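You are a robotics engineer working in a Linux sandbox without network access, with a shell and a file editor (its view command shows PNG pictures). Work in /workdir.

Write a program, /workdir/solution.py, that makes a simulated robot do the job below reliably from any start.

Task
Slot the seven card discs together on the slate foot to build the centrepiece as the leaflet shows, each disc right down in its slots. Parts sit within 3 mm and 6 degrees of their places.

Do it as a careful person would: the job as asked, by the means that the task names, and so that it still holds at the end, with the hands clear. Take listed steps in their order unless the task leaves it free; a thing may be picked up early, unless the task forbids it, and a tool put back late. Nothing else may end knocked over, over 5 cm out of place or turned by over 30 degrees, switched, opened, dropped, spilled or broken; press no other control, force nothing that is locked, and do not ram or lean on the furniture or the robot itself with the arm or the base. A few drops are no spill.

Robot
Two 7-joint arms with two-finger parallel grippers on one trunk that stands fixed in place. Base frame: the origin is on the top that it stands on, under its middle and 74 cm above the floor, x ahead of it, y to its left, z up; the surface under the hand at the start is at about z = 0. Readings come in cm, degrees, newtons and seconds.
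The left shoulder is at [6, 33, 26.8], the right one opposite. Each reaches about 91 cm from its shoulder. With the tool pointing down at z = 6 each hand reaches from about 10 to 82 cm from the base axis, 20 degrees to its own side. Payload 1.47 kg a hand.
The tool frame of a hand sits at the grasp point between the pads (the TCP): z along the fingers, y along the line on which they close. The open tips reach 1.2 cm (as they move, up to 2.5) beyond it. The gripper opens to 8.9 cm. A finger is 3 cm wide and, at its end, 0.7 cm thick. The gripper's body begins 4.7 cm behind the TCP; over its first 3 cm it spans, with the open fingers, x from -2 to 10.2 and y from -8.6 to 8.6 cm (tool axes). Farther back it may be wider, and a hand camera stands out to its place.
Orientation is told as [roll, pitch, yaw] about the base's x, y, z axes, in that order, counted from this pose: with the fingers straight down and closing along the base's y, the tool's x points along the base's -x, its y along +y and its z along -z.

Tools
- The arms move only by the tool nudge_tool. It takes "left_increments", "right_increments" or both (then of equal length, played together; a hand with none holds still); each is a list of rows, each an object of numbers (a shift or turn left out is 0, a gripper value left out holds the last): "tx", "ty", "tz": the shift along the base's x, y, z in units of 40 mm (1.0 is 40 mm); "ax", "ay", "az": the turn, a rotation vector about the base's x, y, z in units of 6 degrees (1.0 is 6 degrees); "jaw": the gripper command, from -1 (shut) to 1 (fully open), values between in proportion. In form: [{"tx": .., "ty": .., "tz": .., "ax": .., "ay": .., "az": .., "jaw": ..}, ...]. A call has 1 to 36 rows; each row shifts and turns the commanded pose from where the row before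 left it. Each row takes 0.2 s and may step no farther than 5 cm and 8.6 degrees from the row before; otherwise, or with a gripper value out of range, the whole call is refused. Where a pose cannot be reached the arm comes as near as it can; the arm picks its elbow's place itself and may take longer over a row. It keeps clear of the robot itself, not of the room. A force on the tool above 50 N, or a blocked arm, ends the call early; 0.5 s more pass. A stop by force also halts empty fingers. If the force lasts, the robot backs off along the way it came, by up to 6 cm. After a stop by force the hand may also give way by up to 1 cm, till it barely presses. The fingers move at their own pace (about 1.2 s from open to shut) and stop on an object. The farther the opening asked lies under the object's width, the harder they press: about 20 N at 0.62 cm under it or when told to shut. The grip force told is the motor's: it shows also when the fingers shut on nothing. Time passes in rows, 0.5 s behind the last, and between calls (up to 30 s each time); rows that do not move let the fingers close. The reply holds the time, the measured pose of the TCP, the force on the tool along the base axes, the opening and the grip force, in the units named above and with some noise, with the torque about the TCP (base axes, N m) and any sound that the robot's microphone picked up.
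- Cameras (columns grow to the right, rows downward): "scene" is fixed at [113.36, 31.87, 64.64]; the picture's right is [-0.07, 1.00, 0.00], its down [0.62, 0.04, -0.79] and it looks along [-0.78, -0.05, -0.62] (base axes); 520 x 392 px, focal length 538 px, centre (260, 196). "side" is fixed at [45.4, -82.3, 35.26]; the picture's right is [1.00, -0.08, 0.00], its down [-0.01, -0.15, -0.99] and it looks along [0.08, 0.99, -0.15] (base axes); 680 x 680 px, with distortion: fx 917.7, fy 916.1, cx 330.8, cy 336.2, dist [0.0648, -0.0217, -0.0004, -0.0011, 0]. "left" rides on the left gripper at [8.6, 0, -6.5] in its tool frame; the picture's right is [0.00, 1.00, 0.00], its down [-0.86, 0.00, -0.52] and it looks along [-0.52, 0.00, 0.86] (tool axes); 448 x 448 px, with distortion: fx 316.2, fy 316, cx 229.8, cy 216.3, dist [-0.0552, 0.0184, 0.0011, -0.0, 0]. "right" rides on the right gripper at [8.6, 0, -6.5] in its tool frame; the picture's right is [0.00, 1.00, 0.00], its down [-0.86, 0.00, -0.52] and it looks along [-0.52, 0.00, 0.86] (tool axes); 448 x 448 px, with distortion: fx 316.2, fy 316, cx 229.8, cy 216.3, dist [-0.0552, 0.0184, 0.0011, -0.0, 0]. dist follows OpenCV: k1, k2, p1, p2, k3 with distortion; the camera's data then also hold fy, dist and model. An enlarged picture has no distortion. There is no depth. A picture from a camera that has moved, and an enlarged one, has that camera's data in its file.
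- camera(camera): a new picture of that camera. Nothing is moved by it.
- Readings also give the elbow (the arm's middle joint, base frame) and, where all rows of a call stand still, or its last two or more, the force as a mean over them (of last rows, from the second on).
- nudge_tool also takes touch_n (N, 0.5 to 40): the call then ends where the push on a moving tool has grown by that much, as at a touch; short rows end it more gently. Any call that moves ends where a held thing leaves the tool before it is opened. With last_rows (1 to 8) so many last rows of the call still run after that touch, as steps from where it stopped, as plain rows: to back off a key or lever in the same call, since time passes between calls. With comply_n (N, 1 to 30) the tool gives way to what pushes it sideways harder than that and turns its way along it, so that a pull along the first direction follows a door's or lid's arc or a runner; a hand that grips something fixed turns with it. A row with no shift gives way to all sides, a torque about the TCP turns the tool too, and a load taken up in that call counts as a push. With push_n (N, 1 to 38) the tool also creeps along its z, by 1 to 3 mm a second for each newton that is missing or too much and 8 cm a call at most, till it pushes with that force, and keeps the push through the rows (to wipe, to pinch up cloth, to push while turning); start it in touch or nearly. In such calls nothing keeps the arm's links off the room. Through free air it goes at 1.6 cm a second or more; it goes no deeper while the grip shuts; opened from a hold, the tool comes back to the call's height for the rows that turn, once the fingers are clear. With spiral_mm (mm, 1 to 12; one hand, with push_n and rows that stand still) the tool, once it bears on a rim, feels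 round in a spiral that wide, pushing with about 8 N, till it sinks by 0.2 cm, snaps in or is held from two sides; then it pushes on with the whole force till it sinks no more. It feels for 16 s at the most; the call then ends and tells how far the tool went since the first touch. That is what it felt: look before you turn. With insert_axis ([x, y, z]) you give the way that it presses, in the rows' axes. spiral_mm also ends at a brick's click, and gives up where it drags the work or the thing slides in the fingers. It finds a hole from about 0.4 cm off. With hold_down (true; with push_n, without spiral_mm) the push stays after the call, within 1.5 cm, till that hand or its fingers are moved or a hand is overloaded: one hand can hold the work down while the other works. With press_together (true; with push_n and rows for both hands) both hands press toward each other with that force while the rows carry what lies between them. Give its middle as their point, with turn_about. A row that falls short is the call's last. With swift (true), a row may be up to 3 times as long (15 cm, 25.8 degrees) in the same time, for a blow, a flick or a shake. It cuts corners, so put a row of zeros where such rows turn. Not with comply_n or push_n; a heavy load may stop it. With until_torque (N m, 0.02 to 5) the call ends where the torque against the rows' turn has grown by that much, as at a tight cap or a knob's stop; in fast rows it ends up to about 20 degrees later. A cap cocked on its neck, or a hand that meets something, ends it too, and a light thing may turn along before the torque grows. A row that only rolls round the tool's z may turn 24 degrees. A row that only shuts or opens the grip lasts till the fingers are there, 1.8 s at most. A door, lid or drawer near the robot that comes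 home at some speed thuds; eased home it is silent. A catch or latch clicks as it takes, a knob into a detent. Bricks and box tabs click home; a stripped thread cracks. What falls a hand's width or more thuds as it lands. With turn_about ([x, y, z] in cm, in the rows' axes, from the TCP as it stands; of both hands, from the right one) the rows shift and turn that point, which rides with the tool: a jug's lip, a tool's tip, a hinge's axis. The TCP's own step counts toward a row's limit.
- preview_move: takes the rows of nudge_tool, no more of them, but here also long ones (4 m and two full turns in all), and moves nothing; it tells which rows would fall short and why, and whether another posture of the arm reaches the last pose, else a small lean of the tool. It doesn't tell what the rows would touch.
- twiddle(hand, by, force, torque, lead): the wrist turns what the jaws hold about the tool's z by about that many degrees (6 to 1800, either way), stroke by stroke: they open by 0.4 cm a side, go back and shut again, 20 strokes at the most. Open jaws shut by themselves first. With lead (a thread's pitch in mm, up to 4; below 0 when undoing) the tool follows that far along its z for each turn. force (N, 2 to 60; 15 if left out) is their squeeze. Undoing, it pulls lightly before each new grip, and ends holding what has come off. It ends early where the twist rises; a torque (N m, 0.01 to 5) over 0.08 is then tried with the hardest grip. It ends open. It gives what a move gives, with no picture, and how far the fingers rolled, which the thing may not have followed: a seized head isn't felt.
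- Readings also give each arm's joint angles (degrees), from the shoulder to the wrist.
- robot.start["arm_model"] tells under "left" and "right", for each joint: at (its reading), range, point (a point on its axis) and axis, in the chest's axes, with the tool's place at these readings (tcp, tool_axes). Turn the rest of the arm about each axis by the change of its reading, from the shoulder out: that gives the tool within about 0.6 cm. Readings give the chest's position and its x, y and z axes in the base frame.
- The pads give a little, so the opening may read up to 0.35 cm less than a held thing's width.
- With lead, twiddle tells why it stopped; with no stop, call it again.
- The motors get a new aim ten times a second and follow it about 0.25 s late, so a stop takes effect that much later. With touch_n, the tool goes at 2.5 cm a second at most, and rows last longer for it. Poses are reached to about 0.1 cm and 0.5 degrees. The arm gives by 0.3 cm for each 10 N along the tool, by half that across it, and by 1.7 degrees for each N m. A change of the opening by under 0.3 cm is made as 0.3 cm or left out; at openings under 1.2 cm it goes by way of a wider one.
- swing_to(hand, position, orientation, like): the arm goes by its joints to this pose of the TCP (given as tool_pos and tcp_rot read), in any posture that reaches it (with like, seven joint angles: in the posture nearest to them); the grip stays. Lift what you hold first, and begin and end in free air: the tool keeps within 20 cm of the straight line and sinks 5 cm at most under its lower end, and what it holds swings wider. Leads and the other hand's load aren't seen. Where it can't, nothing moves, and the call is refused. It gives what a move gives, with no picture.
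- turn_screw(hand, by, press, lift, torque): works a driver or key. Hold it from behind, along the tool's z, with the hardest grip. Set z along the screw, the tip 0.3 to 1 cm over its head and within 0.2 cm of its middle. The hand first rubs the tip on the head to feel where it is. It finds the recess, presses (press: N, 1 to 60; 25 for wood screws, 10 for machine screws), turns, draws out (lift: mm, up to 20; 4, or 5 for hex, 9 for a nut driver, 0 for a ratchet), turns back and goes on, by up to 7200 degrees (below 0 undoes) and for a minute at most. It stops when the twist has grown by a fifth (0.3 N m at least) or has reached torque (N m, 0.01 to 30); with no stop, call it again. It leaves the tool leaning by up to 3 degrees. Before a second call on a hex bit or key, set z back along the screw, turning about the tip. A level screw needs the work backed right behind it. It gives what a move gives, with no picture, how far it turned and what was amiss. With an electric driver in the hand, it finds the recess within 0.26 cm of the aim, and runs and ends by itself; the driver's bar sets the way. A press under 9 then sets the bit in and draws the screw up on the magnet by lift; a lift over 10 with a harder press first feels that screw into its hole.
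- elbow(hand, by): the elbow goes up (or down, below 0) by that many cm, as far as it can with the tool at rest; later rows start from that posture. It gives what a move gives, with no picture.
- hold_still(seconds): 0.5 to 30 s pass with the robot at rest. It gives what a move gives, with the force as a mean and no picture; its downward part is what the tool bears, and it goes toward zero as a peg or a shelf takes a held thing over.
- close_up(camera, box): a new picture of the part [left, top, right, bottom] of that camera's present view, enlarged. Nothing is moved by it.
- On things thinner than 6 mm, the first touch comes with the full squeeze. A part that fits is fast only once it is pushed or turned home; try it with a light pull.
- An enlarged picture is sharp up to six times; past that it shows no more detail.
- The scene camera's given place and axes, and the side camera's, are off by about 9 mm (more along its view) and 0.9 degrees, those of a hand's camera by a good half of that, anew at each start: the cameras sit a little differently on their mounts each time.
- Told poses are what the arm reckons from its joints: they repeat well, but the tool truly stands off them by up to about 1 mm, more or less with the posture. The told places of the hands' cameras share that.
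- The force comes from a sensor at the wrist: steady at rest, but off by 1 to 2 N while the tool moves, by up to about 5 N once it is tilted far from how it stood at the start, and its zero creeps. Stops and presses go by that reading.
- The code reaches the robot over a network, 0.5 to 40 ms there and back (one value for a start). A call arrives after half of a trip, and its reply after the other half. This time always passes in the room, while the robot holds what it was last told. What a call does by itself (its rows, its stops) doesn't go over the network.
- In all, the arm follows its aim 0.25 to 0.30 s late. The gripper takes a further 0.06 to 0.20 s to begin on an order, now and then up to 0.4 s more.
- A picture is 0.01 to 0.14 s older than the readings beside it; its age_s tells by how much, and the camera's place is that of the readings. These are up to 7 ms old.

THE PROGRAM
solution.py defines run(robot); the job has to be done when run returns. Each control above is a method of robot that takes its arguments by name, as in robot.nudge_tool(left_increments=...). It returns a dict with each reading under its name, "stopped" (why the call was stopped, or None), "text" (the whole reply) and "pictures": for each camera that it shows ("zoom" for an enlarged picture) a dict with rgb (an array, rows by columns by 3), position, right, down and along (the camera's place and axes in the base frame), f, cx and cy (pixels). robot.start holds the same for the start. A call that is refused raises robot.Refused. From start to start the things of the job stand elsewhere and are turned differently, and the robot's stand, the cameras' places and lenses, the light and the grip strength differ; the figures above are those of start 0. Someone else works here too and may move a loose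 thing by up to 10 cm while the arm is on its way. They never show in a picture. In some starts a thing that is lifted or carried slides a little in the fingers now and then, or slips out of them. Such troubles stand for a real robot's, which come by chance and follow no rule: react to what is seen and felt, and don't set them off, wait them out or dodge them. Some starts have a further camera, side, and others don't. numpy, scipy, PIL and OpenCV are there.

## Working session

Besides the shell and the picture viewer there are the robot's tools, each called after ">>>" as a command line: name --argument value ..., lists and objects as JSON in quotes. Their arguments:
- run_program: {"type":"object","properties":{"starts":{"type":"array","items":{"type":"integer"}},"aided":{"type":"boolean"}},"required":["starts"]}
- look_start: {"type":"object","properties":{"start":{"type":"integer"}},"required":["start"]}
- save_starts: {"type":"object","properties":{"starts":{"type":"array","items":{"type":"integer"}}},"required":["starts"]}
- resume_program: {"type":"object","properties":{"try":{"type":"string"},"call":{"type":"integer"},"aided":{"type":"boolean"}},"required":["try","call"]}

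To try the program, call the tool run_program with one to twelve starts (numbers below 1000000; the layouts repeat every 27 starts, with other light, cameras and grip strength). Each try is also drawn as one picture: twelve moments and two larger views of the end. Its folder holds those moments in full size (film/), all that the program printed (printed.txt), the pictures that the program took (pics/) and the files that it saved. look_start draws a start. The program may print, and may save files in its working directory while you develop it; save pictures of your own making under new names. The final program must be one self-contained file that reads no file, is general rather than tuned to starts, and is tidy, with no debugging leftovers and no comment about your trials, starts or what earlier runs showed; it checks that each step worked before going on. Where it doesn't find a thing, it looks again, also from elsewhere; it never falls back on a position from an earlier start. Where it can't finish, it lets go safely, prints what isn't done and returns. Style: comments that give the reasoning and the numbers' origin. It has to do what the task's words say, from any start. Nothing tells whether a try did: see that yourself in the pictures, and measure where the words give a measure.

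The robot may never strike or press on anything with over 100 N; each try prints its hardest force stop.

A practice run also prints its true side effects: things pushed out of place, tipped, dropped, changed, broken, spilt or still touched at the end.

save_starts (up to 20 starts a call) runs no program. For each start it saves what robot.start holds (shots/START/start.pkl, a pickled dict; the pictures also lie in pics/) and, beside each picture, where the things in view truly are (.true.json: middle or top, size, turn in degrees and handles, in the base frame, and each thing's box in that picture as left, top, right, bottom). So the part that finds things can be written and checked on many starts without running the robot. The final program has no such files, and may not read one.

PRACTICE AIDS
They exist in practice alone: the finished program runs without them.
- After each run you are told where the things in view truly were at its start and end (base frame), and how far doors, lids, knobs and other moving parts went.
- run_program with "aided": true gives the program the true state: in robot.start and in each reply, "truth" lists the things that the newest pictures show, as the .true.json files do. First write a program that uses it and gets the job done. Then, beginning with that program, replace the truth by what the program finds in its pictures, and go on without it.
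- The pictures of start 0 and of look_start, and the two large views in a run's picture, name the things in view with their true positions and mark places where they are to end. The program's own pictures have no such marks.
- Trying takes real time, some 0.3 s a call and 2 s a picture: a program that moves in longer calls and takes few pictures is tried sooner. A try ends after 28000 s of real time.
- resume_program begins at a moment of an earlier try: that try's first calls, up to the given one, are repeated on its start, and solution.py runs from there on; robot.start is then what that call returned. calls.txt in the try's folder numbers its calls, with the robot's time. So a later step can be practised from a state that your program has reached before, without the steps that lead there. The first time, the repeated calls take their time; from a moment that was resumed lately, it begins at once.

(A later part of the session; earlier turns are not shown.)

```bash
cd /workdir; cat src/i_holds.py; sed -n 1,260p src/j_job.py
```

```text
# ---------------------------------------------------------------- ways to hold a disc

REACH = 2.7             # from the TCP to a held disc's middle: the tips, 2.4 on, then stay above the discs below
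DEPTH = 0.8             # how far the tips go past a disc's plane to take it by its rim, unless they touch first
STANDOFF = 4.5          # this far back the tips are still 1.2 off the rim
HANDOVER = 50           # what passing a disc to the other hand costs, against awkward postures
SPINS = [pose(spin=spin) @ pose(yaw=flip) for spin in range(0, 360, 15) for flip in (0, 180)]
# Shallower holds leave room for things nearby, or for the other hand.
BY_FACES = [(0, pose(z=REACH)), (6, pose(z=REACH + 0.8)), (12, pose(z=REACH + 1.6))]
# Leaning by about 40 degrees, a disc that is held by its rim shows only its edge to the hand's camera.
BY_RIM = [(10 + abs(lean) / 3 + 20 * (lean > 20) + 10 * (DEPTH - depth),
           pose(z=tip_reach(2 * RADIUS) - depth, spin=lean) @ pose(lean=90))
          for depth, lean in itertools.product((DEPTH, 0.45), range(-45, 46, 15))]
SHIFTS = (3, 6, 10)     # the longest gets a disc from the middle of a rack's board right off it
OVERLAP = 1.4           # a disc is leant this far over an edge: the fingers, 1.5 each side of its middle, then miss the edge


def with_disc(hold):
    """Spheres that cover a hand and the rim of the disc that it holds."""
    return np.vstack([hand_balls(hold.width), np.insert(carry(hold.place, ring(RADIUS - 0.1, 66)), 3, 0.17, axis=1)])


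def tilt(tool):
    """How far the fingers are from pointing straight down."""
    return math.degrees(math.acos(np.clip(-tool[2, 2], -1, 1)))


def levelled(T):
    """A disc's pose, laid exactly flat if the pictures cannot tell it from that."""
    axis = np.cross(T[:3, 1], (0, 0, np.sign(T[2, 1])))
    if T[2, 1] ** 2 < 0.5 or np.linalg.norm(axis) > math.sin(math.radians(4)):
        return T
    return pose(*T[:3, 3]) @ twist(np.r_[0, 0, 0, np.degrees(axis)]) @ pose(*-T[:3, 3]) @ T


def grips(T, solids):
    """The (penalty, place) of all holds on the disc at T that come from above and close on nothing else."""
    # The spins count from the disc's level diameter, often the only one whose two ends are both free.
    level = pose(spin=-math.degrees(math.atan2(T[2, 0], T[2, 2])))
    for kind, shut in ((BY_FACES, hand_balls(THICK)), (BY_RIM, hand_balls(2 * RADIUS))):
        for (penalty, place), spin in itertools.product(kind, SPINS):
            tool = T @ inv(place @ spin @ level)
            if tilt(tool) < 62 and room([tool], shut, solids) > 0.05:
                yield penalty + tilt(tool) / 3, place @ spin @ level


def proppings(T, ledges):
    """Ways to lean the disc that lies flat at T on a ledge: (penalty, the tool's poses from the pinch on)."""
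    reach = tip_reach(2 * RADIUS)
    for ledge, flip in itertools.product(ledges, (0, 180)):
        slope = math.degrees(math.asin(ledge[2, 3] / (2 * RADIUS - OVERLAP)))
        end = pose(z=0.3) @ ledge @ pose(spin=slope) @ pose(RADIUS - OVERLAP, 0, reach, flip) @ DOWN
        before = pose(*(OVERLAP + 0.5) * ledge[:3, 0]) @ end
        # The way is just above the table, or else over the discs in the racks.
        for turned, rise in itertools.product((0, -30, 30, -60, 60, -90, 90), (0, RACK_DISC_Z + RADIUS + 1)):
            start = viewpoint((*T[:2, 3], 0), angles(ledge)[0] + flip + turned, reach + 0.3)
            path = [start, pose(z=rise) @ start, pose(z=rise) @ before, before, end] if rise else [start, before, end]
            yield math.dist(start[:3, 3], before[:3, 3]) + abs(turned) / 5 + 5 * rise, path


def shiftings(T, solids, cramp):
    """Some ways to shift the disc at T with shut fingertips: (penalty, whether they press, the tool at first, its way).

    They either press on its face and drag it, or else come down beside it and shove its rim.
    """
    normal, tips = T[:3, 1] * np.sign(T[2, 1]), np.array([ball for ball in hand_balls(0) if ball[3] < 0.5])
    outline = np.insert(ring(RADIUS - 0.2, 36), 3, 0.0, axis=1)
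    for bearing, length in itertools.product(range(0, 360, 15), SHIFTS):
        (ahead, aside), steps = pose(yaw=bearing)[:3, :2].T, np.arange(0.5, length, 0.5)
        squeeze = max(-room([pose(*step * ahead[:2], 0.3) @ T for step in steps], outline, solids), 0)
        cramps = np.array([cramp(T[:2, 3] + step * ahead[:2]) for step in steps])
        # It must not be worse off than now.  What stands in its way may be pushed along, so such a way has to be short.
        if cramps[-1] > max(cramps[0], 25) or (squeeze > 0.1 and length > SHIFTS[0]):
            continue
        for _ in range(400):
            lean, presses = max(RANDOM.uniform(-15, 70), 0), bool(normal[2] > 0.6 and RANDOM.random() < 0.5)
            tool = twist([0, 0, 0, *lean * unit(RANDOM.normal(size=2)), 0]) @ viewpoint((0, 0, 0), RANDOM.uniform(0, 360), 0)
            down = normal if presses else np.array([0.0, 0.0, 1.0])
            ends = carry(tool, tips[:, :3]) - tips[:, 3:] * down
            tip = ends[ends @ down < np.min(ends @ down) + 0.1].mean(0)
            spot = T[:3, :3] @ RANDOM.choice(ring(RADIUS - presses, 24))
            # Off its middle line the disc turns aside; and pressing fingers slip over it by a third of the way or more.
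            gone = (min(0.7 * length, RADIUS - spot @ ahead) if presses else length) * (1 - abs(spot @ aside) / RADIUS)
            penalty = np.interp(gone, steps, cramps) + 4 * (SHIFTS[-1] - gone) + 200 * squeeze + lean / 3
            if presses:
                yield penalty, True, pose(*T[:3, 3] + spot - tip + (0, 0, 1)) @ tool, length * ahead
            elif spot @ ahead < 0.5:
                yield penalty, False, pose(*T[:3, 3] + spot - tip - 2.5 * ahead - (0, 0, 0.6)) @ tool, (length + 1) * ahead


class Routes:
    """What it takes to get a disc from a hold into a free seat, directly or by way of the other hand."""

    def __init__(self, body, tower):
        self.body, self.tower = body, tower
        self.planners = {hand: body.planner(hand, alone=True) for hand in HANDS}
        self.seatings, self.offerings, self.costs = {}, {}, {}

    def seating(self, hold):
        """The best (cost, stroke, seat, turn of the disc into itself) that needs no other hand."""
        found = [(np.inf, None, None, None)]
        for seat, same in itertools.product(self.tower.free_seats(), symmetries(hold.disc.colour)):
            work = self.tower.T @ seat @ inv(hold.place @ same)
            # Leaning by more, the fingers would come down on the discs below.
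            if tilt(work) < 36 and not hold.by_rim:
                stroke = self.planners[hold.hand].stroke(work, GAP, self.body.hindrances())
                found.append((stroke.cost + tilt(work) / 3, stroke, seat, same))
        return min(found, key=lambda entry: entry[0])

    def direct(self, hand, disc, spin):
        """The cost of seating from a hold by the faces, reckoned once for each 15 degrees of spin."""
        key = hand, round(spin / 15) * 15 % 360
        if key not in self.seatings:
            self.seatings[key] = self.seating(Hold(hand, disc, pose(z=REACH, spin=key[1])))[0]
        return self.seatings[key]

    def offers(self, hold):
        """The (penalty, hold) with which the other hand can take the disc over, the two hands keeping apart."""
        middle, normal = hold.place[:3, 3], hold.place[:3, 1] * (1 if hold.place[1:3, 1].sum() > 0 else -1)
        key = *np.rint(middle * 5), *np.rint(normal * 20)
        if key not in self.offerings:
            plane = pose(*middle)
            plane[:3, :3] = Rotation.align_vectors([normal], [(0, 1, 0)])[0].as_matrix()
            giver, taker = hand_balls(hold.opening), hand_balls(GAP)
            # The robot wants 2 between its palms; the fingers need only miss each other.
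            margins = np.where(np.add.outer(giver[:, 3], taker[:, 3]) > 2.5, 2.0, 0.2) + np.add.outer(giver[:, 3], taker[:, 3])
            self.offerings[key] = []
            for spin in SPINS:
                for penalty, place in BY_FACES:
                    tool = plane @ inv(place @ spin)
                    if np.all(cdist(giver[:, :3], carry(tool, taker[:, :3])) > margins):
                        self.offerings[key].append((penalty, inv(tool)))
                        break
        return [(penalty, Hold(other(hold.hand), hold.disc, to_taker @ hold.place)) for penalty, to_taker in self.offerings[key]]

    def cost(self, hold, handovers=2):
        key = hold.hand, handovers, *np.rint(hold.place[:3, 1:] * (10, 10, 2)).ravel()
        if key not in self.costs:
            cost = np.inf if hold.by_rim else self.direct(hold.hand, hold.disc, hold.spin())
            self.costs[key] = min(cost, self.indirect(hold, handovers)) if handovers and cost > HANDOVER else cost
        return self.costs[key]

    def indirect(self, hold, handovers=2):
        """The cost of the best route that begins with a handover."""
        return HANDOVER + min((more + self.cost(then, handovers - 1) for more, then in self.offers(hold)), default=np.inf)

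    def passes_on(self, hold):
        return self.cost(hold) < self.cost(hold, 0)

    def meeting(self, load):
        """Where a disc can best change hands: the taker's hold, and each arm's postures there and drawn back."""
        offers = [(penalty + self.cost(hold, 1), hold) for penalty, hold in self.offers(load)]
        least = min((value for value, _ in offers), default=np.inf)
        if least == np.inf:
            raise NoWay("neither hand can seat the disc")
        offers = [offer for offer in offers if offer[0] < least + 20]
        hands, arms = (load.hand, other(load.hand)), self.body.arms
        # Between the things and the columns there is surely table to fall on.
        anchors = [thing.T[:2, 3] for thing in self.body.known() if isinstance(thing, (Tower, Rack))]
        anchors += [arm.shoulder[:2] for arm in arms.values()]
        across = unit(arms[hands[1]].shoulder - arms[hands[0]].shoulder)
        rough = []
        for R in Rotation.from_quat(RANDOM.normal(size=(5000, 4))).as_matrix():
            value, hold = offers[RANDOM.integers(len(offers))]
            T = pose(*RANDOM.dirichlet(np.full(len(anchors), 0.7)) @ anchors, RANDOM.uniform(16, 36))
            T[:3, :3] = R
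            tools = [T @ inv(each.place) for each in (load, hold)]
            if max(map(tilt, tools)) < 95 and (tools[0] - tools[1])[:3, 2] @ across > 0.5 and abs(T[1, 3]) < 20:
                value += T[2, 3] / 4
                for hand, tool in zip(hands, tools):
                    value += arms[hand].strain(arms[hand].postures(tool)).min(initial=np.inf) if value < np.inf else 0
                cramped = min(room([tool], np.array([*PALM_BALLS, LOAD_BALL]), self.planners[load.hand].solids) for tool in tools) < 3
                rough.append((value + 1000 * cramped, hold, tools))
        found = [(np.inf, None, None)]
        for value, hold, tools in sorted(rough, key=lambda entry: entry[0])[:60]:
            postures = []
            for hand, tool in zip(hands, tools):
                cost, there = self.planners[hand].posture(tool)
                more, back = self.planners[hand].posture(tool @ pose(z=-12), there) if cost < np.inf else (np.inf, None)
                value, postures = value + cost + more, postures + [(there, back)]
            if value < np.inf:
                a, b = (arms[hand] for hand in hands)
                gaps = cdist(a.centres(postures[0][0])[0], b.centres(postures[1][0])[0]) - np.add.outer(a.radii, b.radii)
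                gap = gaps[np.minimum.outer(a.link, b.link) < 7].min()
                found.append((value + max(6 - gap, 0) ** 2 if gap > 2.5 else np.inf, hold, postures))
        value, hold, postures = min(found, key=lambda entry: entry[0])
        print("   meeting", round(value, 1), len(offers), round(least, 1), len(rough), sum(f[0] < np.inf for f in found))  #D
        if value == np.inf:
            raise NoWay("the hands find no place to pass the disc on")
        return hold, postures


# ---------------------------------------------------------------- the job

HOVER = 3.0                     # a disc waits this far above its seat; its rim meets those below at 2.1 to 2.4
HOME = 0.5                      # from here down it is past the necks of its own slots, at 0.74, the last that can hold it up
MOUTHS = (0, 0, -2.7)           # midway between the mouths of a disc's lower slots
# Views for measuring a hand's camera: turn, height, shift aside.  Turning about the tool's axis
# shows where the camera is; shifting shows how it is turned.
ROUND = ((-80, 12, 0), (-40, 22, 8), (0, 11, 0), (40, 22, -8), (80, 12, 0))
LOOKOUT = 38.0                  # TCP height for overviews: above the leaflet with room to spare
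STALLS = 4                      # after so many failures with one hold, the disc is set down and taken anew
SETBACKS = 60                   # so many steps may fail before the job is given up


class Job:
    def __init__(self, robot):
        self.tower, self.racks, self.leaflet = Tower(), [Rack(4), Rack(3)], Leaflet()
        self.body = Body(robot, [self.tower, self.leaflet, *self.racks])
        self.lost = list(self.body.things)      # things to look for before any other move
        self.glances = []           # whole pictures taken since anything was last missed
        self.looks = {}             # for each disc in a rack, how badly it fits each kind of card
        self.trying = None          # (hand, pose) of the stroke that the present step has chosen
        self.stalls = 0             # steps that have failed with the present disc in the fingers

    # Finding the foot, the racks and the leaflet

    def free_places(self, thing, last):
        """Where a thing may stand: near where it last did, or else anywhere in the arms' reach."""
        step = 10 if thing is self.leaflet else 15
        if last is not None:
            # Things get moved by up to 10 cm; the rest is for the cameras' errors.
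            places = places_in(last[:2, 3] - 18, last[:2, 3] + 18, 1.5, angles(last)[0] + np.arange(-60, 61, step))
        elif thing is self.leaflet:
            places = places_in((-40, -80), (90, 80), 2.0, np.arange(0, 360, step))
        else:
            places = places_in((-30, -80), (86, 80), 1.5, np.arange(0, 180, step))
        return places[distance(np.insert(places[:, :2], 2, 1, axis=1), self.sure_solids()) > 2.5]

    def sure_solids(self):
        return [solid for thing in self.body.known() if thing not in self.lost for solid in thing.solids()]

    def free_hands(self):
        """The hands whose cameras no disc covers."""
        load = self.body.load
        return [hand for hand in HANDS if not (load and load.by_rim and load.hand == hand)]

    def overlook(self, thing, T, earlier):
        """Take a hand's camera to where it sees a place well, a rack's discs by their faces, but not as earlier views did."""
        choices = []
        for hand, more, back in itertools.product(self.free_hands(), range(0, 360, 30), (4, 12, 22)):
            penalty, height = abs(back - 12) / 2, LOOKOUT
            if thing is self.leaflet:
                penalty, height, back = abs(wrap(more - 90)) / 10, LOOKOUT + 7, back + 10
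            elif thing in self.racks:
                penalty += (0, 2, 12, 30)[abs(int(wrap(more - 90, 180))) // 30]
            tool = viewpoint((*T[:2, 3], 0), angles(T)[0] + more, height, back)
            eye = carry(tool, self.body.mounts[hand][:3, 3])
            penalty += sum(max(20 - math.dist(eye, view.camera[:3, 3]), 0) for view in earlier)
            choices.append((penalty + self.reluctance(hand), hand, tool))
        return self.body.visit(choices)

    def reluctance(self, hand):
        """A hand whose camera has been measured sees more truly than the other."""
        return 12 * (hand not in self.body.camera_errors)

    def confirm(self, thing, hand, T):
        """Whether the thing's edges are there, in an enlarged picture; if so it is placed by them."""
        view = self.body.look(hand, corners(grown(thing.solids(T), 2.5)), still=True)
        # The colours tell little of how the round foot is turned.
        fits = []
        for more in sorted(range(-160, 181, 20), key=abs) if thing is self.tower else (0,):
            fits.append(locate(thing, T @ pose(yaw=more), [view], (2, 2, 1, 12), self.body.strays()))
            if fits[-1][1].support() > 0.8:
                break
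        found, fit = max(fits, key=lambda entry: entry[1].support())
        print("   parts", [round(fit.support(part=i), 2) for i in range(len(thing.parts))])  #D
        # Each disc has to be there, or the long rack could pass for the short one.
        whole = thing is self.tower or all(fit.support(part=i) > 0.45 for i in range(1, len(thing.parts)))
        # Two small fins could fit other edges by chance; the many edges of a row or a pile of discs cannot.
        if not whole or fit.support() < (0.7 if thing is self.tower and not thing.discs() else 0.5):
            return False
        if distance(np.array([where[:3, 3] for where, _ in thing.solids(found)]), self.sure_solids()).min() < 1:
            return False
        thing.T = found
        for disc in thing.discs() if thing in self.racks else ():
            self.note_card(view, thing, disc)
        thing.T = pose(z=-found[2, 3]) @ found
        return True

    def find(self, thing):
        """Look where the pictures so far suggest; a look in vain counts against that place next time."""
        body, refuted, earlier = self.body, [], []
        for attempt in range(10):
            places = self.free_places(thing, thing.T if attempt < 3 else None)
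            middle = np.mean([known.T[:2, 3] for known in body.known()] or [(30, 0)], 0)
            (score, T), (second, _) = likeliest(thing, self.glances, places, 2, middle, refuted)
            print("find", thing.name, attempt, round(score, 2), round(second, 2), T[:2, 3], round(angles(T)[0]))  #D
            if thing is self.leaflet and score > 0.4 and second < 0.7 * score:
                thing.T = T
                return True
            try:
                hand = self.overlook(thing, T, earlier)
            except NoWay:
                refuted.append(T)
                continue
            earlier.append(body.look(hand))
            self.glances.append(Glance(earlier[-1]))
            if thing is not self.leaflet:
                near = places[np.hypot(*(places[:, :2] - T[:2, 3]).T) < 20]
                (score, seen), = likeliest(thing, self.glances[-1:], near, refuted=refuted)
                print("   seen", round(score, 2), seen[:2, 3], round(angles(seen)[0]))  #D
                if score > 0.15 and self.confirm(thing, hand, seen):
                    return True
                refuted += [T, seen] if math.dist(T[:2, 3], seen[:2, 3]) > 2 else [T]
        return False

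    def survey(self):
        """Find the things that stand on the table, with the hands above all of them."""
        body = self.body
        standing = [thing for thing in self.lost if not isinstance(thing, Stray)]
        for hand in HANDS:
            # Straight up first: a hand may be beside the leaflet.
            if body.tool(hand)[2, 3] < LOOKOUT - 1:
                body.lift(hand, LOOKOUT - body.tool(hand)[2, 3], touch_n=15)
            if body.opening(hand) > RIM_GAP:
                body.jaws(hand, GAP)
        body.floor, self.glances = LEAFLET_TOP, [Glance(body.look(camera, still=True)) for camera in ("scene", *self.free_hands())]
        for thing in standing:
            if not self.find(thing):
                if thing is not self.leaflet:
                    raise Trouble(f"the {thing.name} was not found")
                print("The leaflet was not seen anywhere near the work.")
            self.lost.remove(thing)
        body.floor = 0.0
        self.sort_cards()

    # Telling the discs apart

    def note_card(self, view, rack, disc):
        """Add what a picture shows of a disc's colour and slots."""
        seen = misfits(view, rack.T @ disc.place, rack.plates(disc))
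        self.looks[disc] = self.looks.get(disc, []) + [seen] * bool(seen)

    def sort_cards(self):
        """Share out, as they fit best, the colours that the leaflet lists and that are still in the racks."""
        racked, wanted = [disc for rack in self.racks for disc in rack.discs()], list(LEVELS)
        taken = [disc for thing in self.body.things if thing not in self.racks for disc in thing.discs()]
        for disc in taken + ([self.body.load.disc] if self.body.load else []):
            wanted.remove(disc.colour)
        costs = [[sum(seen[colour] for seen in self.looks[disc]) for colour in wanted] for disc in racked]
        for i, k in zip(*linear_sum_assignment(np.reshape(costs, (len(racked), len(wanted))))):
            racked[i].colour, racked[i].plate = wanted[k], DISC[wanted[k]]

    # Finding a disc that has got loose

    def regard(self, T, hands, points, earlier=(), without=None, near=None):
        """A hand's picture of the face of the disc at T, enlarged to the points, from another side than the earlier ones."""
        body, choices = self.body, []
        others = [(plate, inv(where)) for plate, where in body.plates(without) if math.dist(where[:2, 3], T[:2, 3]) < 30]
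        outline, normal = carry(T, ring(RADIUS - 0.3, 12)), T[:3, 1]
        bearing = math.degrees(math.atan2(normal[1], normal[0]))
        # Over a disc that the other hand is at, there is only room farther off and aslant.
        stances = list(itertools.product([5], (16, 28, 40), (0, 25, 45)) if body.exits else
                       itertools.product((0, 5, 10), (0, 7, 14), [0]))
        for hand in hands:
            arm = body.spheres(other(hand))[:-1 if body.exits else 0]
            for more, (back, up, slant) in itertools.product(range(0, 360, 30), stances):
                tool = viewpoint(T[:3, 3], bearing + more, max(14, 18 - T[2, 3]) + up, back, slant=slant)
                eye = carry(tool, body.mounts[hand][:3, 3])
                hiders = others + [(plate, inv(where)) for plate, where in fingers(tool, body.opening(hand))]
                hidden = np.any([plate.hides(carry(to, eye), carry(to, outline)) for plate, to in hiders], 0)
                hidden |= np.any(np.linalg.norm(np.linspace(outline, eye, 20)[..., None, :] - arm[:, :3], axis=3) < arm[:, 3], (0, 2))
                ray = unit(eye - T[:3, 3])
                alike = sum(max(ray @ unit(view.camera[:3, 3] - T[:3, 3]) - 0.8, 0) for view in earlier)
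                penalty = up / 2 + 30 * hidden.mean() + 80 * max((0.7 if body.exits else 0.5) - abs(ray @ normal), 0) + 120 * alike
                choices.append((penalty + 2 * self.reluctance(hand), hand, tool))
        hand = body.visit(choices, near)
        return hand, body.look(hand, points)

    def seek(self, stray):
        """Look for a loose disc where it was lost, then farther and farther round that place."""
        body, (disc,) = self.body, stray.parts
        stray.T, traces, refuted = None, [], []
        things, solids = body.known(), body.solids() + body.bases
        spots = [(0, 0)] * 2 + [xy for radius in (18, 38) for xy in ring(radius, radius // 4)[:, ::2]]
        for spot in spots:
            if np.any(spot) and outside(stray.near[:2] + spot, ConvexHull(body.table)) > 5:
                continue
            try:
                hand = self.overlook(stray, pose(*stray.near[:2] + spot), [trace.view for trace in traces])
            except NoWay:
                continue
            traces.append(Trace(body.look(hand), disc.colour, things, body.table))
            score, T = likeliest_disc(traces, solids, stray.near, refuted)
            print("seek", spot, round(score, 2), T[:3, 3], T[:3, 1])  #D
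            debug_trace(traces[-1], T)  #D
            hands, views, tried = HANDS, [], []
            # Two closer pictures from different sides fix its pose; more are taken if its edges do not fit yet.
            while score > 0.06 and len(tried) < 4:
                tried.append(T)
                try:
                    hand, view = self.regard(T, hands, around(T, 4.5), views)
                except NoWay:
                    break
                hands, traces = [hand], traces + [Trace(view, disc.colour, things, body.table)]
                score, T = likeliest_disc(traces[-len(tried) - 1:], solids, stray.near, refuted)
                views = [view for view in views + [view] if view.inside(view.project(around(T, 0))).mean() > 0.6][-3:]
                print("   closer", round(score, 2), T[:3, 3], T[:3, 1])  #D
                debug_trace(traces[-1], T)  #D
                if len(views) > 1:
                    found, fit = loose_fit(disc.plate, T, views, body.plates())
                    debug("stray", fit, found, (found[:3, 1], round(fit.slot_support(), 2)))  #D
                    # Seen edge-on, a disc would fit any two straight lines.
                    faced = max(abs(facing(view, found)) for view in views) > 0.25
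                    if faced and fit.support() > 0.62 and fit.least_support() > 0.45 and fit.slot_support() > 0.55:
                        stray.T, stray.near = found, found[:3, 3]
                        return self.account_for(stray)
            refuted += tried
        raise Trouble(f"the {stray.name} was not found")

    def account_for(self, stray):
        """A disc that has come to rest in a seat where it belongs is left there."""
        (disc,), tower = stray.parts, self.tower
        self.lost.remove(stray)
        for seat in tower.free_seats() if disc.colour == LEVELS[len(tower.discs())] else ():
            if seated(disc, inv(tower.T @ seat) @ stray.T):
                self.body.things.remove(stray)
                return tower.put_on(disc, seat)

    # Measuring a hand's camera

    def calibrate(self, hand):
        """Measure how a hand's camera really sits, from views of the tower or, if that is out of reach, of a rack."""
        body = self.body
        if hand in body.camera_errors:
            return
        planner, views = body.planner(hand, alone=True), []

        def stance(thing, yaw, height, aside, back=0):
            return viewpoint((*thing.T[:2, 3], thing.top()), yaw, height, back, aside)

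        def effort(thing, ahead):
            costs = [planner.posture(stance(thing, ahead + more, height, aside))[0] for more, height, aside in ROUND]
            return np.minimum(costs, 100).sum() + (0 if thing is self.tower else 150 - 10 * len(thing.discs()))

        rounds = [(effort(self.tower, ahead), self.tower, ahead) for ahead in range(0, 360, 20)]
        if min(entry[0] for entry in rounds) > 110:
            rounds += [(effort(rack, ahead), rack, ahead) for rack in self.racks for ahead in range(0, 360, 20)]
        _, thing, ahead = min(rounds, key=lambda entry: entry[0])
        for more, height, aside in ROUND:
            body.visit([(abs(turned) / 4 + abs(up) + abs(shift) + 2 * back, hand,
                         stance(thing, ahead + more + turned, height + up, aside + shift, back))
                        for turned, up, shift, back in itertools.product((0, -25, 25), (0, 8, -6), (0, -6, 6), (0, 8, 16))])
            view = body.look(hand, corners(grown(thing.outline(), 2)))
            # The camera may sit 1.5 off along its view, and half as much across it.
            T, fit = locate(thing, thing.T, [view], (2, 2, 1.8, 5))
            if fit.support() < thing.least_support:
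                body.failed.append((hand, body.tool(hand)))
                raise Missing(thing)
```

```bash
cd /workdir; sed -n 261,700p src/j_job.py
```

```text
            fit = Fit([view], lambda x: thing.laid_out(T @ twist(x)), (0.3, 0.3, 0.5, 2, 2, 2)).refine()
            views.append((view.camera, T @ twist(fit.x)))
        level, middle = pose(*thing.T[:2, 3], 0, angles(thing.T)[0]), pose(z=thing.top() - 2)

        def misses(x):
            """x: the thing's pose as this arm reckons it, and the camera's error."""
            found = [inv(level @ middle @ twist(x[:6])) @ camera @ twist(x[6:]) @ inv(camera) @ seen @ middle
                     for camera, seen in views]
            # A degree counts as a mm.  Upright views cannot tell the camera's height from the table's, which is 0.
            return np.r_[np.ravel([[*D[:3, 3], *(rotvec(D) / 10)] for D in found]), x[2], x[3:5] / 50, x[6:] / 100]

        solution = least_squares(misses, np.zeros(12))
        print("calibration", hand, solution.x, np.abs(solution.fun).max().round(3))  #D
        if np.abs(solution.fun).max() > 0.15:
            raise Missing(thing)
        body.camera_errors[hand] = twist(solution.x[6:])
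        thing.T = level @ pose(*solution.x[:2], 0, solution.x[5])

    # Picking a disc up

    def choose(self, discs, routes):
        """The handiest of the (thing, disc, pose), and the hold to take it in: (thing, hold, stroke), or None."""
        body, options = self.body, []
        for thing, disc, T in discs:
            for (penalty, place), hand in itertools.product(list(grips(T, body.hindrances(disc))), HANDS):
                hold = Hold(hand, disc, place)
                options.append((penalty + self.reluctance(hand) + routes.cost(hold), thing, hold, T))
        best, choice = np.inf, None
        for cost, thing, hold, T in sorted(options, key=lambda option: option[0]):
            if cost >= best:
                break
            stroke = routes.planners[hold.hand].stroke(T @ inv(hold.place), hold.opening, body.hindrances(hold.disc), STANDOFF)
            if cost + stroke.cost < best:
                best, choice = cost + stroke.cost, (thing, hold, stroke)
        if choice: print("choose", round(best, 1), choice[0].name, choice[1].hand, "rim" * choice[1].by_rim, "tilt", round(tilt(choice[2].work)), "route", round(routes.cost(choice[1]), 1))  #D
        return choice

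    def measure(self, thing, disc, views, spread):
        """Fit a disc that is about to be taken to the pictures, and note where it is; tells whether it is there."""
        T, fit = free_fit(disc.plate, thing.T @ disc.place, views, spread, self.body.plates(disc), search=True)
        debug("measure", fit, T, (fit.x, round(fit.slot_support(), 2)))  #D
        # A loose disc may also have been spun since it was last seen.
        there = fit.least_support() > 0.55 and (thing in self.racks or fit.slot_support() > 0.45)
        if there:
            disc.place = inv(thing.T) @ levelled(T)
        return there

    def take(self, thing, hold, stroke, then=()):
        """Close the fingers on a disc; tells whether it has, as a close look may show it to be of another colour."""
        body, hand, disc, colour = self.body, hold.hand, hold.disc, hold.disc.colour
        self.trying = hand, stroke.work
        self.calibrate(hand)
        # Seen by its face, a disc shows where it is in its plane and how it is spun.
        T = thing.T @ disc.place
        views = [self.regard(T, [hand], around(T, 3), without=disc, near=stroke.at_far)[1]]
        trouble = Astray(disc, T[:3, 3], "is not where it was")
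        if thing in self.racks:
            found, fit = locate(thing, thing.T, views, (1.5, 1.5, 0.2, 4))
            if fit.support() > thing.least_support:
                thing.T = found
            else:
                trouble = Missing(thing)
        if not self.measure(thing, disc, views, (0.4, 0.4, 0.3, 3, 4, 3)):
            raise trouble
        if thing in self.racks:
            self.note_card(views[0], thing, disc)
            self.sort_cards()
            if disc.colour != colour:
                return False
        T, middle = thing.T @ disc.place, hold.place[:3, 3]
        stroke = body.planner(hand, alone=True).stroke(T @ inv(hold.place), hold.opening, body.hindrances(disc), STANDOFF)
        body.jaws(hand, hold.opening)
        body.begin(hand, stroke, then)
        # From just before it, it shows where the fingers have to go, and that it is still there.
        body.reach(hand, stroke.near, middle)
        views.append(body.look(hand, around(T, 1.0)))
        if not self.measure(thing, disc, views, (0.15, 0.15, 0.1, 1, 2, 1)):
            raise Trouble(f"the {colour} disc has moved")
        T = thing.T @ disc.place
        body.reach(hand, T @ inv(hold.place), middle)
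        if hold.by_rim:
            body.move(hand, body.tool(hand) @ pose(z=DEPTH - tip_reach(hold.width) + middle[2]), step=0.2, touch_n=3)
        body.pinch(hold)
        thing.remove(disc)
        if isinstance(thing, Stray):
            body.things.remove(thing)
        body.load = Hold(hand, disc, inv(body.tool(hand)) @ T).squared()
        return True

    def fetch(self):
        """Pick up a disc of the colour that is next; a loose one goes first, as it may be in the others' way."""
        body, colour = self.body, LEVELS[len(self.tower.discs())]
        discs = [(thing, disc, levelled(thing.T @ disc.place)) for thing in body.known() if thing is not self.tower
                 for disc in thing.discs() if disc.colour == colour]
        loose, routes = [entry for entry in discs if isinstance(entry[0], Stray)], Routes(body, self.tower)
        choice = self.choose(loose, routes)
        if not choice and any(self.prop_up(*entry, routes) or self.shift(*entry[1:], routes) for entry in loose):
            return
        choice = choice or self.choose([entry for entry in discs if entry[0] in self.racks], routes)
        if not choice:
            raise Missing((loose or discs)[0][0], f"offers no hold for the next step ({colour})")
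        thing, hold, stroke = choice
        # The other hand's camera too is measured before the disc is in the air, if that hand may do the seating.
        taker = other(hold.hand)
        if routes.passes_on(hold) and min(routes.direct(taker, hold.disc, spin) for spin in range(150, 211, 15)) < np.inf:
            self.calibrate(taker)
        seating = routes.seating(hold)[1]
        if self.take(thing, hold, stroke, [seating.at_far, seating.at_work] if seating else []):
            self.lift_off()

    def lift_off(self):
        """Raise the disc that has just been taken; one that lies partly under something is first drawn out."""
        body, load = self.body, self.body.load
        tool, solids, spheres = body.tool(load.hand), body.solids(), with_disc(load)

        def merit(shift):
            path = [pose(*shift[:2], rise) @ tool for rise in np.arange(0.6, 16, 0.4)] + [pose(*shift[:2] / 2, 0.4) @ tool]
            return min(room(path, spheres, solids), 0) - np.linalg.norm(shift) / 100

        shifts = [np.zeros(2)] + [length * xy for length in (1.5, 3) for xy in ring(1, 12)[:, ::2] if load.by_rim]
        shift = pose(*max(shifts, key=merit))
        body.move(load.hand, pose(z=0.4 if shift[:2, 3].any() else 2) @ shift @ tool, touch_n=15)
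        body.withdraw()

    def prop_up(self, stray, disc, T, routes):
        """Lean a disc that lies flat on the table on the edge of a rack or of the foot; tells whether there was a way.

        On the table the very ends of the fingers only just get hold of its rim, so it is kept low;
        once it leans they can reach well past the rim.
        """
        if T[2, 3] > 0.5:
            return False
        body, place = self.body, pose(z=tip_reach(2 * RADIUS) - THICK / 2, lean=90)
        solids, spheres = body.hindrances(disc), with_disc(Hold(None, disc, place))
        best, choice, sequels = np.inf, None, {}
        ledges = [ledge for thing in body.known() for ledge in thing.ledges()]
        for penalty, path in sorted(proppings(T, ledges), key=lambda option: option[0]):
            if penalty >= best:
                break
            # The poses at the two ends rule most ways out, and are quickly checked.
            if room(path[::len(path) - 1], spheres, solids) < -0.15 or room(glide(*path)[2:], spheres, solids) < 0.1:
                continue
            # A ledge is of use only if the disc can be taken from it.
            spot = tuple(path[-1][:2, 3].round(1))
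            if spot not in sequels:
                sequel = self.choose([(stray, disc, pose(z=-0.3) @ path[-1] @ place)], routes)
                sequels[spot] = sequel[2].cost if sequel else np.inf
            for hand, planner in routes.planners.items() if sequels[spot] < np.inf else ():
                stroke = planner.stroke(path[0], RIM_GAP, solids, STANDOFF)
                more, there = planner.posture(path[-1], stroke.at_work, at_work=True) if stroke.cost < np.inf else (np.inf, None)
                cost = penalty + stroke.cost + more + sequels[spot] + self.reluctance(hand)
                if cost < best:
                    best, choice = cost, (hand, stroke, path, there)
        if choice is None:
            return False
        hand, stroke, path, there = choice
        print("prop", round(best, 1), hand, path[0][:3, 3], path[-1][:3, 3], len(path))  #D
        self.take(stray, Hold(hand, disc, inv(path[0]) @ T), stroke, [there])
        body.lift(hand, 0.3)
        for tool in path[1:]:
            body.move(hand, tool)
        T = pose(z=-0.3) @ body.tool(hand) @ body.let_go().place
        body.things.append(Stray(disc, T[:3, 3], T))
        return True

    def shift(self, disc, T, routes):
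        """Move a disc that no hold gets at towards free table, with shut fingertips; tells whether there was a way."""
        body, best, choice = self.body, np.inf, None
        solids, shut, table = body.hindrances(disc), hand_balls(0), ConvexHull(body.table)

        def cramp(spot):
            """A disc is best left with room for the open fingers round it, for the palm over it, and far from the table's edge."""
            low, high = distance(np.array([(*spot, 1), (*spot, 7)]), solids)
            return 10 * max(6 - low, 0) + 5 * max(10 - high, 0) + 20 * max(outside(spot, table) + 10, 0)

        ways = shiftings(T, body.solids(disc) + body.bases, cramp)
        for penalty, presses, start, way in sorted(ways, key=lambda option: option[0]):
            if penalty >= best:
                break
            end = pose(*way) @ start
            # Pressing fingers may follow the disc right down to the table, and the rest of the hand with them.
            low = pose(z=-presses * (1 + min(T[2, 3], FOOT_TOP)))
            if (room([start, end], shut, solids) < 0.15 or room(glide(start, end), shut, solids) < 0.15
                    or room(glide(low @ start, low @ end), shut[shut[:, 3] > 1.5], body.hindrances()) < 0.15):
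                continue
            for hand, planner in routes.planners.items():
                stroke = planner.stroke(start, 0, body.hindrances(), STANDOFF)
                leaving = planner.stroke(end, 0, solids, STANDOFF) if penalty + stroke.cost < best else Stroke()
                cost = penalty + stroke.cost + leaving.cost
                if cost < best and np.abs(leaving.at_work - stroke.at_work).max() < 45:
                    best, choice = cost, (hand, stroke, presses, way, leaving.at_work)
        if choice is None:
            return False
        hand, stroke, presses, way, there = choice
        print("shift", round(best, 1), hand, "press" * presses, stroke.work[:3, 3], "tilt", round(tilt(stroke.work)), way)  #D
        body.failed.append((hand, stroke.work))     # should the disc stay where it is, another way is tried next
        body.jaws(hand, 0)
        body.begin(hand, stroke, [there])
        blocked = body.move(hand, stroke.near, touch_n=3) or body.move(hand, stroke.work, touch_n=3)
        if not presses and not blocked:
            body.move(hand, pose(*way) @ body.tool(hand), touch_n=3)
        elif presses and body.lift(hand, -2.5, step=0.2, touch_n=3):
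            body.move(hand, pose(*way) @ body.tool(hand), step=0.3, push_n=4, insert_axis=[0, 0, -1])
        body.move(hand, body.tool(hand) @ pose(z=-STANDOFF))
        body.withdraw()
        body.jaws(hand, GAP)
        raise Astray(disc, T[:3, 3] + 0.7 * way, "had to be shifted")

    # Bringing it to its seat

    def deliver(self):
        """Seat the disc that is being carried, or pass it to the other hand if that gets it there more surely."""
        body, routes = self.body, Routes(self.body, self.tower)
        if body.load.by_rim:
            self.look_at_load()
        cost, stroke, seat, same = routes.seating(body.load)
        if cost < HANDOVER or cost < routes.indirect(body.load):
            body.load.place = body.load.place @ same
            self.trying = body.load.hand, stroke.work
            self.calibrate(body.load.hand)
            self.insert(seat, stroke)
        else:
            self.hand_over(*routes.meeting(body.load))

    def look_at_load(self, also=np.zeros((0, 3))):
        """Measure how the disc sits in the fingers; returns the picture, which takes in some other points too."""
        body, load = self.body, self.body.load
        tool = body.tool(load.hand)
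        # Of a disc held by its faces the camera sees the rim on its own side.
        strip = carry(tool, load.place[:3, 3] + [(1.6, 0, -3.2), (RADIUS, 0, 1.5)])
        view = body.look(load.hand, np.vstack([around(tool @ load.place, 0.7) if load.by_rim else strip, also]))
        if load.hand in body.camera_errors:
            body.load = in_fingers(view, load, body.tool(load.hand))
        return view

    def views_across(self, cameras=(), also=np.zeros((0, 3)), near=None):
        """Pictures of the face of a disc that is held by its faces: by the other hand, then by these fixed cameras."""
        body, load = self.body, self.body.load
        T = body.tool(load.hand) @ load.place
        points = np.vstack([around(T, 2), around(pose(z=-2) @ T, 2), also])
        with contextlib.suppress(NoWay):
            yield self.regard(T, [other(load.hand)], points, near=near)[1]
        for camera in cameras:
            if abs(facing(body.lenses[camera], T)) > 0.35:
                yield body.look(camera, around(pose(z=-2) @ T, 5.5))

    def look_across(self, seat, cameras=()):
        """Measure, over its seat, where the disc has slid to in the fingers; tells whether it could be made out."""
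        body, tower = self.body, self.tower
        bearers = np.vstack([around(tower.T @ part.place, 1) for part in tower.bearers(seat)])
        for view in self.views_across(cameras, bearers):
            # With the tower in the same picture, the camera's errors drop out.
            tool = body.tool(body.load.hand)
            hiders = fingers(tool, THICK) + [(body.load.disc.plate, tool @ body.load.place)]
            found, fit = locate(tower, tower.T, [view], (2.5, 2.5, 2.5, 2), hiders)
            view.camera = tower.T @ inv(found) @ view.camera
            seen = in_plane(view, body.load, tool, body.plates()) if fit.support() > tower.least_support else None
            if seen:
                body.load = seen
                return True
        return False

    def hand_over(self, hold, postures):
        body, giver, taker = self.body, self.body.load.hand, hold.hand
        (there, back), (_, ready) = postures
        body.jaws(taker, GAP + 0.6)
        body.go(giver, there, [back])
        body.exits[giver] = body.tool(giver)
        # It is the same place on the disc that is taken, however the disc has slid meanwhile.
        if not body.load.by_rim and taker in body.camera_errors:
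            for view in self.views_across(near=ready):
                body.load = in_plane(view, body.load, body.tool(giver), []) or body.load
        body.swing(taker, ready)
        body.exits[taker] = body.tool(taker)
        if body.load.by_rim:
            self.look_at_load()
        T = body.tool(giver) @ body.load.place
        if apart(T @ inv(hold.place), body.tool(taker)) > 25:
            raise Trouble(f"the {hold.disc.colour} disc has turned in the fingers")
        body.move(taker, T @ inv(hold.place) @ pose(z=-STANDOFF - 1), touch_n=8)
        body.reach(taker, T @ inv(hold.place), hold.place[:3, 3])
        body.pinch(hold)
        body.exits = {giver: body.tool(giver) @ pose(z=-12)}
        opening, body.load = body.load.opening + 1, Hold(taker, hold.disc, inv(body.tool(taker)) @ T).squared()
        body.jaws(giver, opening)
        body.withdraw()
        body.jaws(giver, GAP)

    def aim(self, seat, spread):
        """Measure the tower and the held disc against each other, along and across its plane; returns where the seat is."""
        body, tower = self.body, self.tower
        tops = np.vstack([around(tower.T @ part.place, 0.3) for part in tower.bearers(seat)])
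        view = self.look_at_load(tops[tops[:, 2] > tops[:, 2].mean() - 1])
        held = [(body.load.disc.plate, body.tool(body.load.hand) @ body.load.place)]
        found, fit = locate(tower, tower.T, [view], (spread, spread, 0.05, 3 * spread), held + body.strays())
        if fit.support() < tower.least_support:
            raise Missing(tower)
        tower.T = found
        self.look_across(seat)
        print("   aimed", body.load.place[:3, 3], round(body.load.spin(), 1))  #D
        return tower.T @ seat

    def miss(self, berth):
        """How far the mouths of the carried disc's slots are from where they belong, in the berth's frame."""
        load = self.body.load
        return carry(inv(berth) @ self.body.tool(load.hand) @ load.place, MOUTHS) - MOUTHS

    def lower(self, berth, touch):
        """Line the disc up over a berth and go down until it touches; tells whether that was at the height of the berth."""
        body, hand = self.body, self.body.load.hand
        goal = berth @ inv(body.load.place)
        body.settle(hand, pose(z=body.tool(hand)[2, 3] - goal[2, 3]) @ goal, carry(body.load.place, MOUTHS))
        # The arm gives by about 0.15 before the touch is felt, so it is sent well past that.
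        touched = body.move(hand, pose(z=-0.45) @ goal, touch_n=touch)
        print("   lowered", bool(touched), (body.tool(hand) - goal)[:3, 3], body.readings[hand + "_ft_force"])  #D
        if not touched and self.miss(berth)[2] > HOME:
            raise NoWay(f"the {hand} arm falls short of the seat")
        return -0.3 < self.miss(berth)[2] < HOME

    def insert(self, seat, stroke):
        body, hand = self.body, self.body.load.hand
        fixed = [camera for camera in body.lenses if camera not in HANDS]
        body.begin(hand, stroke)
        berth = self.aim(seat, 1.5)
        # The flares forgive 0.15 either way; later tries are a little firmer, and that much to each side.
        for aside, touch in ((0, 4), (0, 6), (0.15, 6), (-0.15, 6)):
            if body.move(hand, pose(z=HOVER) @ berth @ inv(body.load.place), touch_n=4):
                body.lift(hand, 1.0)        # it has slid down in the fingers
            berth = self.aim(seat, 0.25)
            # If the hand stops at another height, the disc is beside its slots or else has just slid in the fingers.
            if self.lower(berth @ pose(aside), touch) or (self.look_across(seat, fixed) and np.abs(self.miss(berth)).max() < HOME):
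                self.tower.put_on(body.let_go().disc, seat)
                self.stalls = 0
                return
            print("   across", round(self.miss(berth)[2], 2))  #D
            body.lift(hand, HOVER - self.miss(berth)[2])
        raise Trouble(f"the {body.load.disc.colour} disc does not go into its slots")

    def set_down(self):
        """Put the disc that is being carried on a free spot of the table, between the tower and the robot."""
        body, load = self.body, self.body.load
        planner, solids = body.planner(load.hand, alone=True), body.hindrances()
        lowest = max(carry(load.place, ring(RADIUS, 36))[:, 2].max(), tip_reach(load.width))
        anchors = [thing.T[:2, 3] for thing in (self.tower, *self.racks)] + [arm.shoulder[:2] for arm in body.arms.values()]
        spots = np.insert(RANDOM.dirichlet(np.ones(len(anchors)), 300) @ anchors, 2, 0, axis=1)
        merits = np.minimum(distance(spots, solids), 12) - np.linalg.norm(spots - self.tower.T[:3, 3], axis=1) / 10
        strokes = [planner.stroke(viewpoint(spot, yaw, lowest + 0.5), load.opening, solids)
                   for spot in spots[np.argsort(-merits)[:60:6]] for yaw in range(0, 360, 60)]
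        stroke = min(strokes, key=lambda stroke: stroke.cost)
        body.begin(load.hand, stroke)
        body.move(load.hand, pose(z=-1.5) @ stroke.work, touch_n=3)
        body.let_go()
        body.withdraw()
        raise Astray(load.disc, stroke.work[:3, 3], "was set down")

    def check(self, disc):
        """See that a disc is right down in its slots; a second picture, from another side, has to bear out a doubt."""
        body, tower, views, trouble = self.body, self.tower, [], Missing(self.tower)
        for _ in range(2):
            seat = tower.T @ disc.place
            views.append(self.regard(seat, HANDS, around(seat, 3), views, disc)[1])
            found, fit = locate(tower, tower.T, views[-1:], (0.6, 0.6, 0.05, 2), body.strays())
            if fit.support() < tower.least_support:
                continue
            tower.T, seat = found, found @ disc.place
            T, fit = free_fit(disc.plate, seat, views[-1:], (0.15, 0.05, 0.5, 1, 2, 1), body.plates(disc), search=True)
            print("CHECK", disc.colour, (inv(seat) @ T)[:3, 3], rotvec(inv(seat) @ T), round(fit.support(), 2), round(fit.slot_support(), 2))  #D
            if fit.support() > 0.65 and seated(disc, inv(seat) @ T):
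                tower.remove(disc)
                return tower.parts.append(disc)
            trouble = Astray(disc, seat[:3, 3], "is not right down in its slots")
        raise trouble

    # The whole job

    def step(self):
        """Do the next thing; returns False when nothing is left to do."""
        self.trying = None
        self.body.withdraw()
        if any(not isinstance(thing, Stray) for thing in self.lost):
            self.survey()
        elif self.body.load and self.stalls >= STALLS:
            self.stalls = 0
            self.set_down()
        elif self.body.load:
            self.deliver()
        elif self.lost:
            self.seek(self.lost[0])
        elif self.tower.unchecked():
            self.check(self.tower.unchecked()[0])
        elif self.tower.free_seats():
            print("=====", LEVELS[len(self.tower.discs())], self.body.readings["time"])  #D
            self.fetch()
        else:
            return False
        return True

    def take_in(self, trouble):
        """Bring what is known of the things into line with a step that failed."""
        body = self.body
        # Only the leaflet stands tall enough to be in a swing's way, if it has been moved.
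        thing = self.leaflet if isinstance(trouble, Bump) else trouble.thing if isinstance(trouble, Missing) else None
        if thing and thing not in self.lost:
            self.lost.append(thing)
        self.stalls = self.stalls + 1 if body.load else 0
        if self.trying and not isinstance(trouble, (Bump, Missing, Astray)):
            body.failed.append(self.trying)
        if isinstance(trouble, Astray):
            for thing in body.things:
                thing.remove(trouble.disc)
            body.things = [thing for thing in body.things if thing.parts] + [Stray(trouble.disc, trouble.near)]
            self.lost.append(body.things[-1])

    def build(self):
        for _ in range(SETBACKS):
            try:
                while self.step():
                    pass
                print("DONE", self.body.readings["time"])  #D
                return
            except Trouble as trouble:
                print("Setback:", trouble)
                self.take_in(trouble)
        self.give_up()

    def give_up(self):
        """Put down whatever is in the fingers, and say what is left to do."""
        with contextlib.suppress(Trouble):
            self.body.withdraw()
            if self.body.load:
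                self.set_down()
        left = LEVELS[len(self.tower.discs()) - len(self.tower.unchecked()):]
        print("Not done: these discs are not in their slots:", ", ".join(left))


def run(robot):
    Job(robot).build()
```

```bash
cd /workdir; ls runs | tail -30; grep -l Traceback runs/0[2-4]*/printed.txt 2>/dev/null | tail; grep -h "^Setback" runs/03[0-9]*/printed.txt runs/04*/printed.txt | sed 's/pink\|grey\|green\|gold/C/; s/left\|right/H/' | cut -c1-90 | sort | uniq -c | sort -rn | head -40; python3 -m pyflakes --version; python3 -m pycodestyle --version; python3 -m pylint --version; python3 --version
```

```text
035_start16
036_start19
037_start11
037_start14
037_start17
037_start21
037_start22
037_start9
038_start1
038_start12
038_start18
038_start23
038_start25
038_start7
039_start11
039_start12
039_start19
039_start20
039_start22
039_start25
039_start3
039_start6
040_start1
040_start11
040_start19
040_start22
040_start23
040_start25
040_start6
040_start7
runs/022_start12/printed.txt
    137 Setback: no C disc can be taken hold of
     46 Setback: a C disc has slipped out of the fingers
     36 Setback: the foot was not found
     16 Setback: the H arm falls short
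     14 Setback: the foot is not where it was
     11 Setback: the loose C disc offers no hold for the next step (grey)
      8 Setback: the H arm was stopped on its way: stopped (right hand): the force on the tool pas
      7 Setback: the C disc has moved
      6 Setback: a C disc had to be shifted
      5 Setback: the H hand cannot work there
      5 Setback: a C disc was drawn out
      5 Setback: a C disc is not H down in its slots
      3 Setback: neither hand can seat the disc
      3 Setback: a C disc was set down
      2 Setback: the fingers did not close on the C disc
      2 Setback: the C disc has turned in the fingers
      2 Setback: no clear way for the arm
      1 Setback: the H hand touched something on its way
      1 Setback: a C disc is not where it was
Python 3.13.15
python3.13: No module named pyflakes
python3.13: No module named pycodestyle
python3.13: No module named pylint
```

```bash
cd /workdir; cat dev/ck.py; ls runs/040_start7; cat runs/040_start7/printed.txt | head -40; head -5 runs/040_start7/calls.txt
```

```text
"""python3 dev/ck.py RUN : unusual lines in the replies, and the least margin to the table's outline"""
import sys,pickle,glob,re,numpy as np
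for d in sorted(x for p in sys.argv[1:] for x in glob.glob(f'/workdir/runs/{p}*')):
    st,L=pickle.load(open(d+'/log.pkl','rb')); out=[]; F=0; ref=0
    for i,(n,k,r) in enumerate(L):
        if isinstance(r,str): ref+=1; continue
        for line in r['text'].split('\n'):
            if re.search('leant|blocked|would meet|sound|thud|heard|left the tool|force',line) and not re.match(r'\w+_(ft_force|grip_force)',line) and 'mean' not in line and 'as much as was asked' not in line: out.append((i+1,line[:130]))
        for h in ('left','right'):
            if h+'_ft_force' in r: F=max(F,np.linalg.norm(r[h+'_ft_force']))
    print('##',d[14:],'calls',len(L),'refused',ref,'max force',round(F,1))
    for o in out[:12]: print('   ',*o)
calls.txt
film
film.png
full.txt
log.pkl
pics
printed.txt
solution.py
Setback: a green disc has slipped out of the fingers
DEV at call 251 355.9
DONE 582.5
calls 419 cpu 76
1 7.0 s nudge_tool
2 8.8 s nudge_tool
3 11.6 s nudge_tool
4 13.4 s nudge_tool
5 13.4 s camera
```

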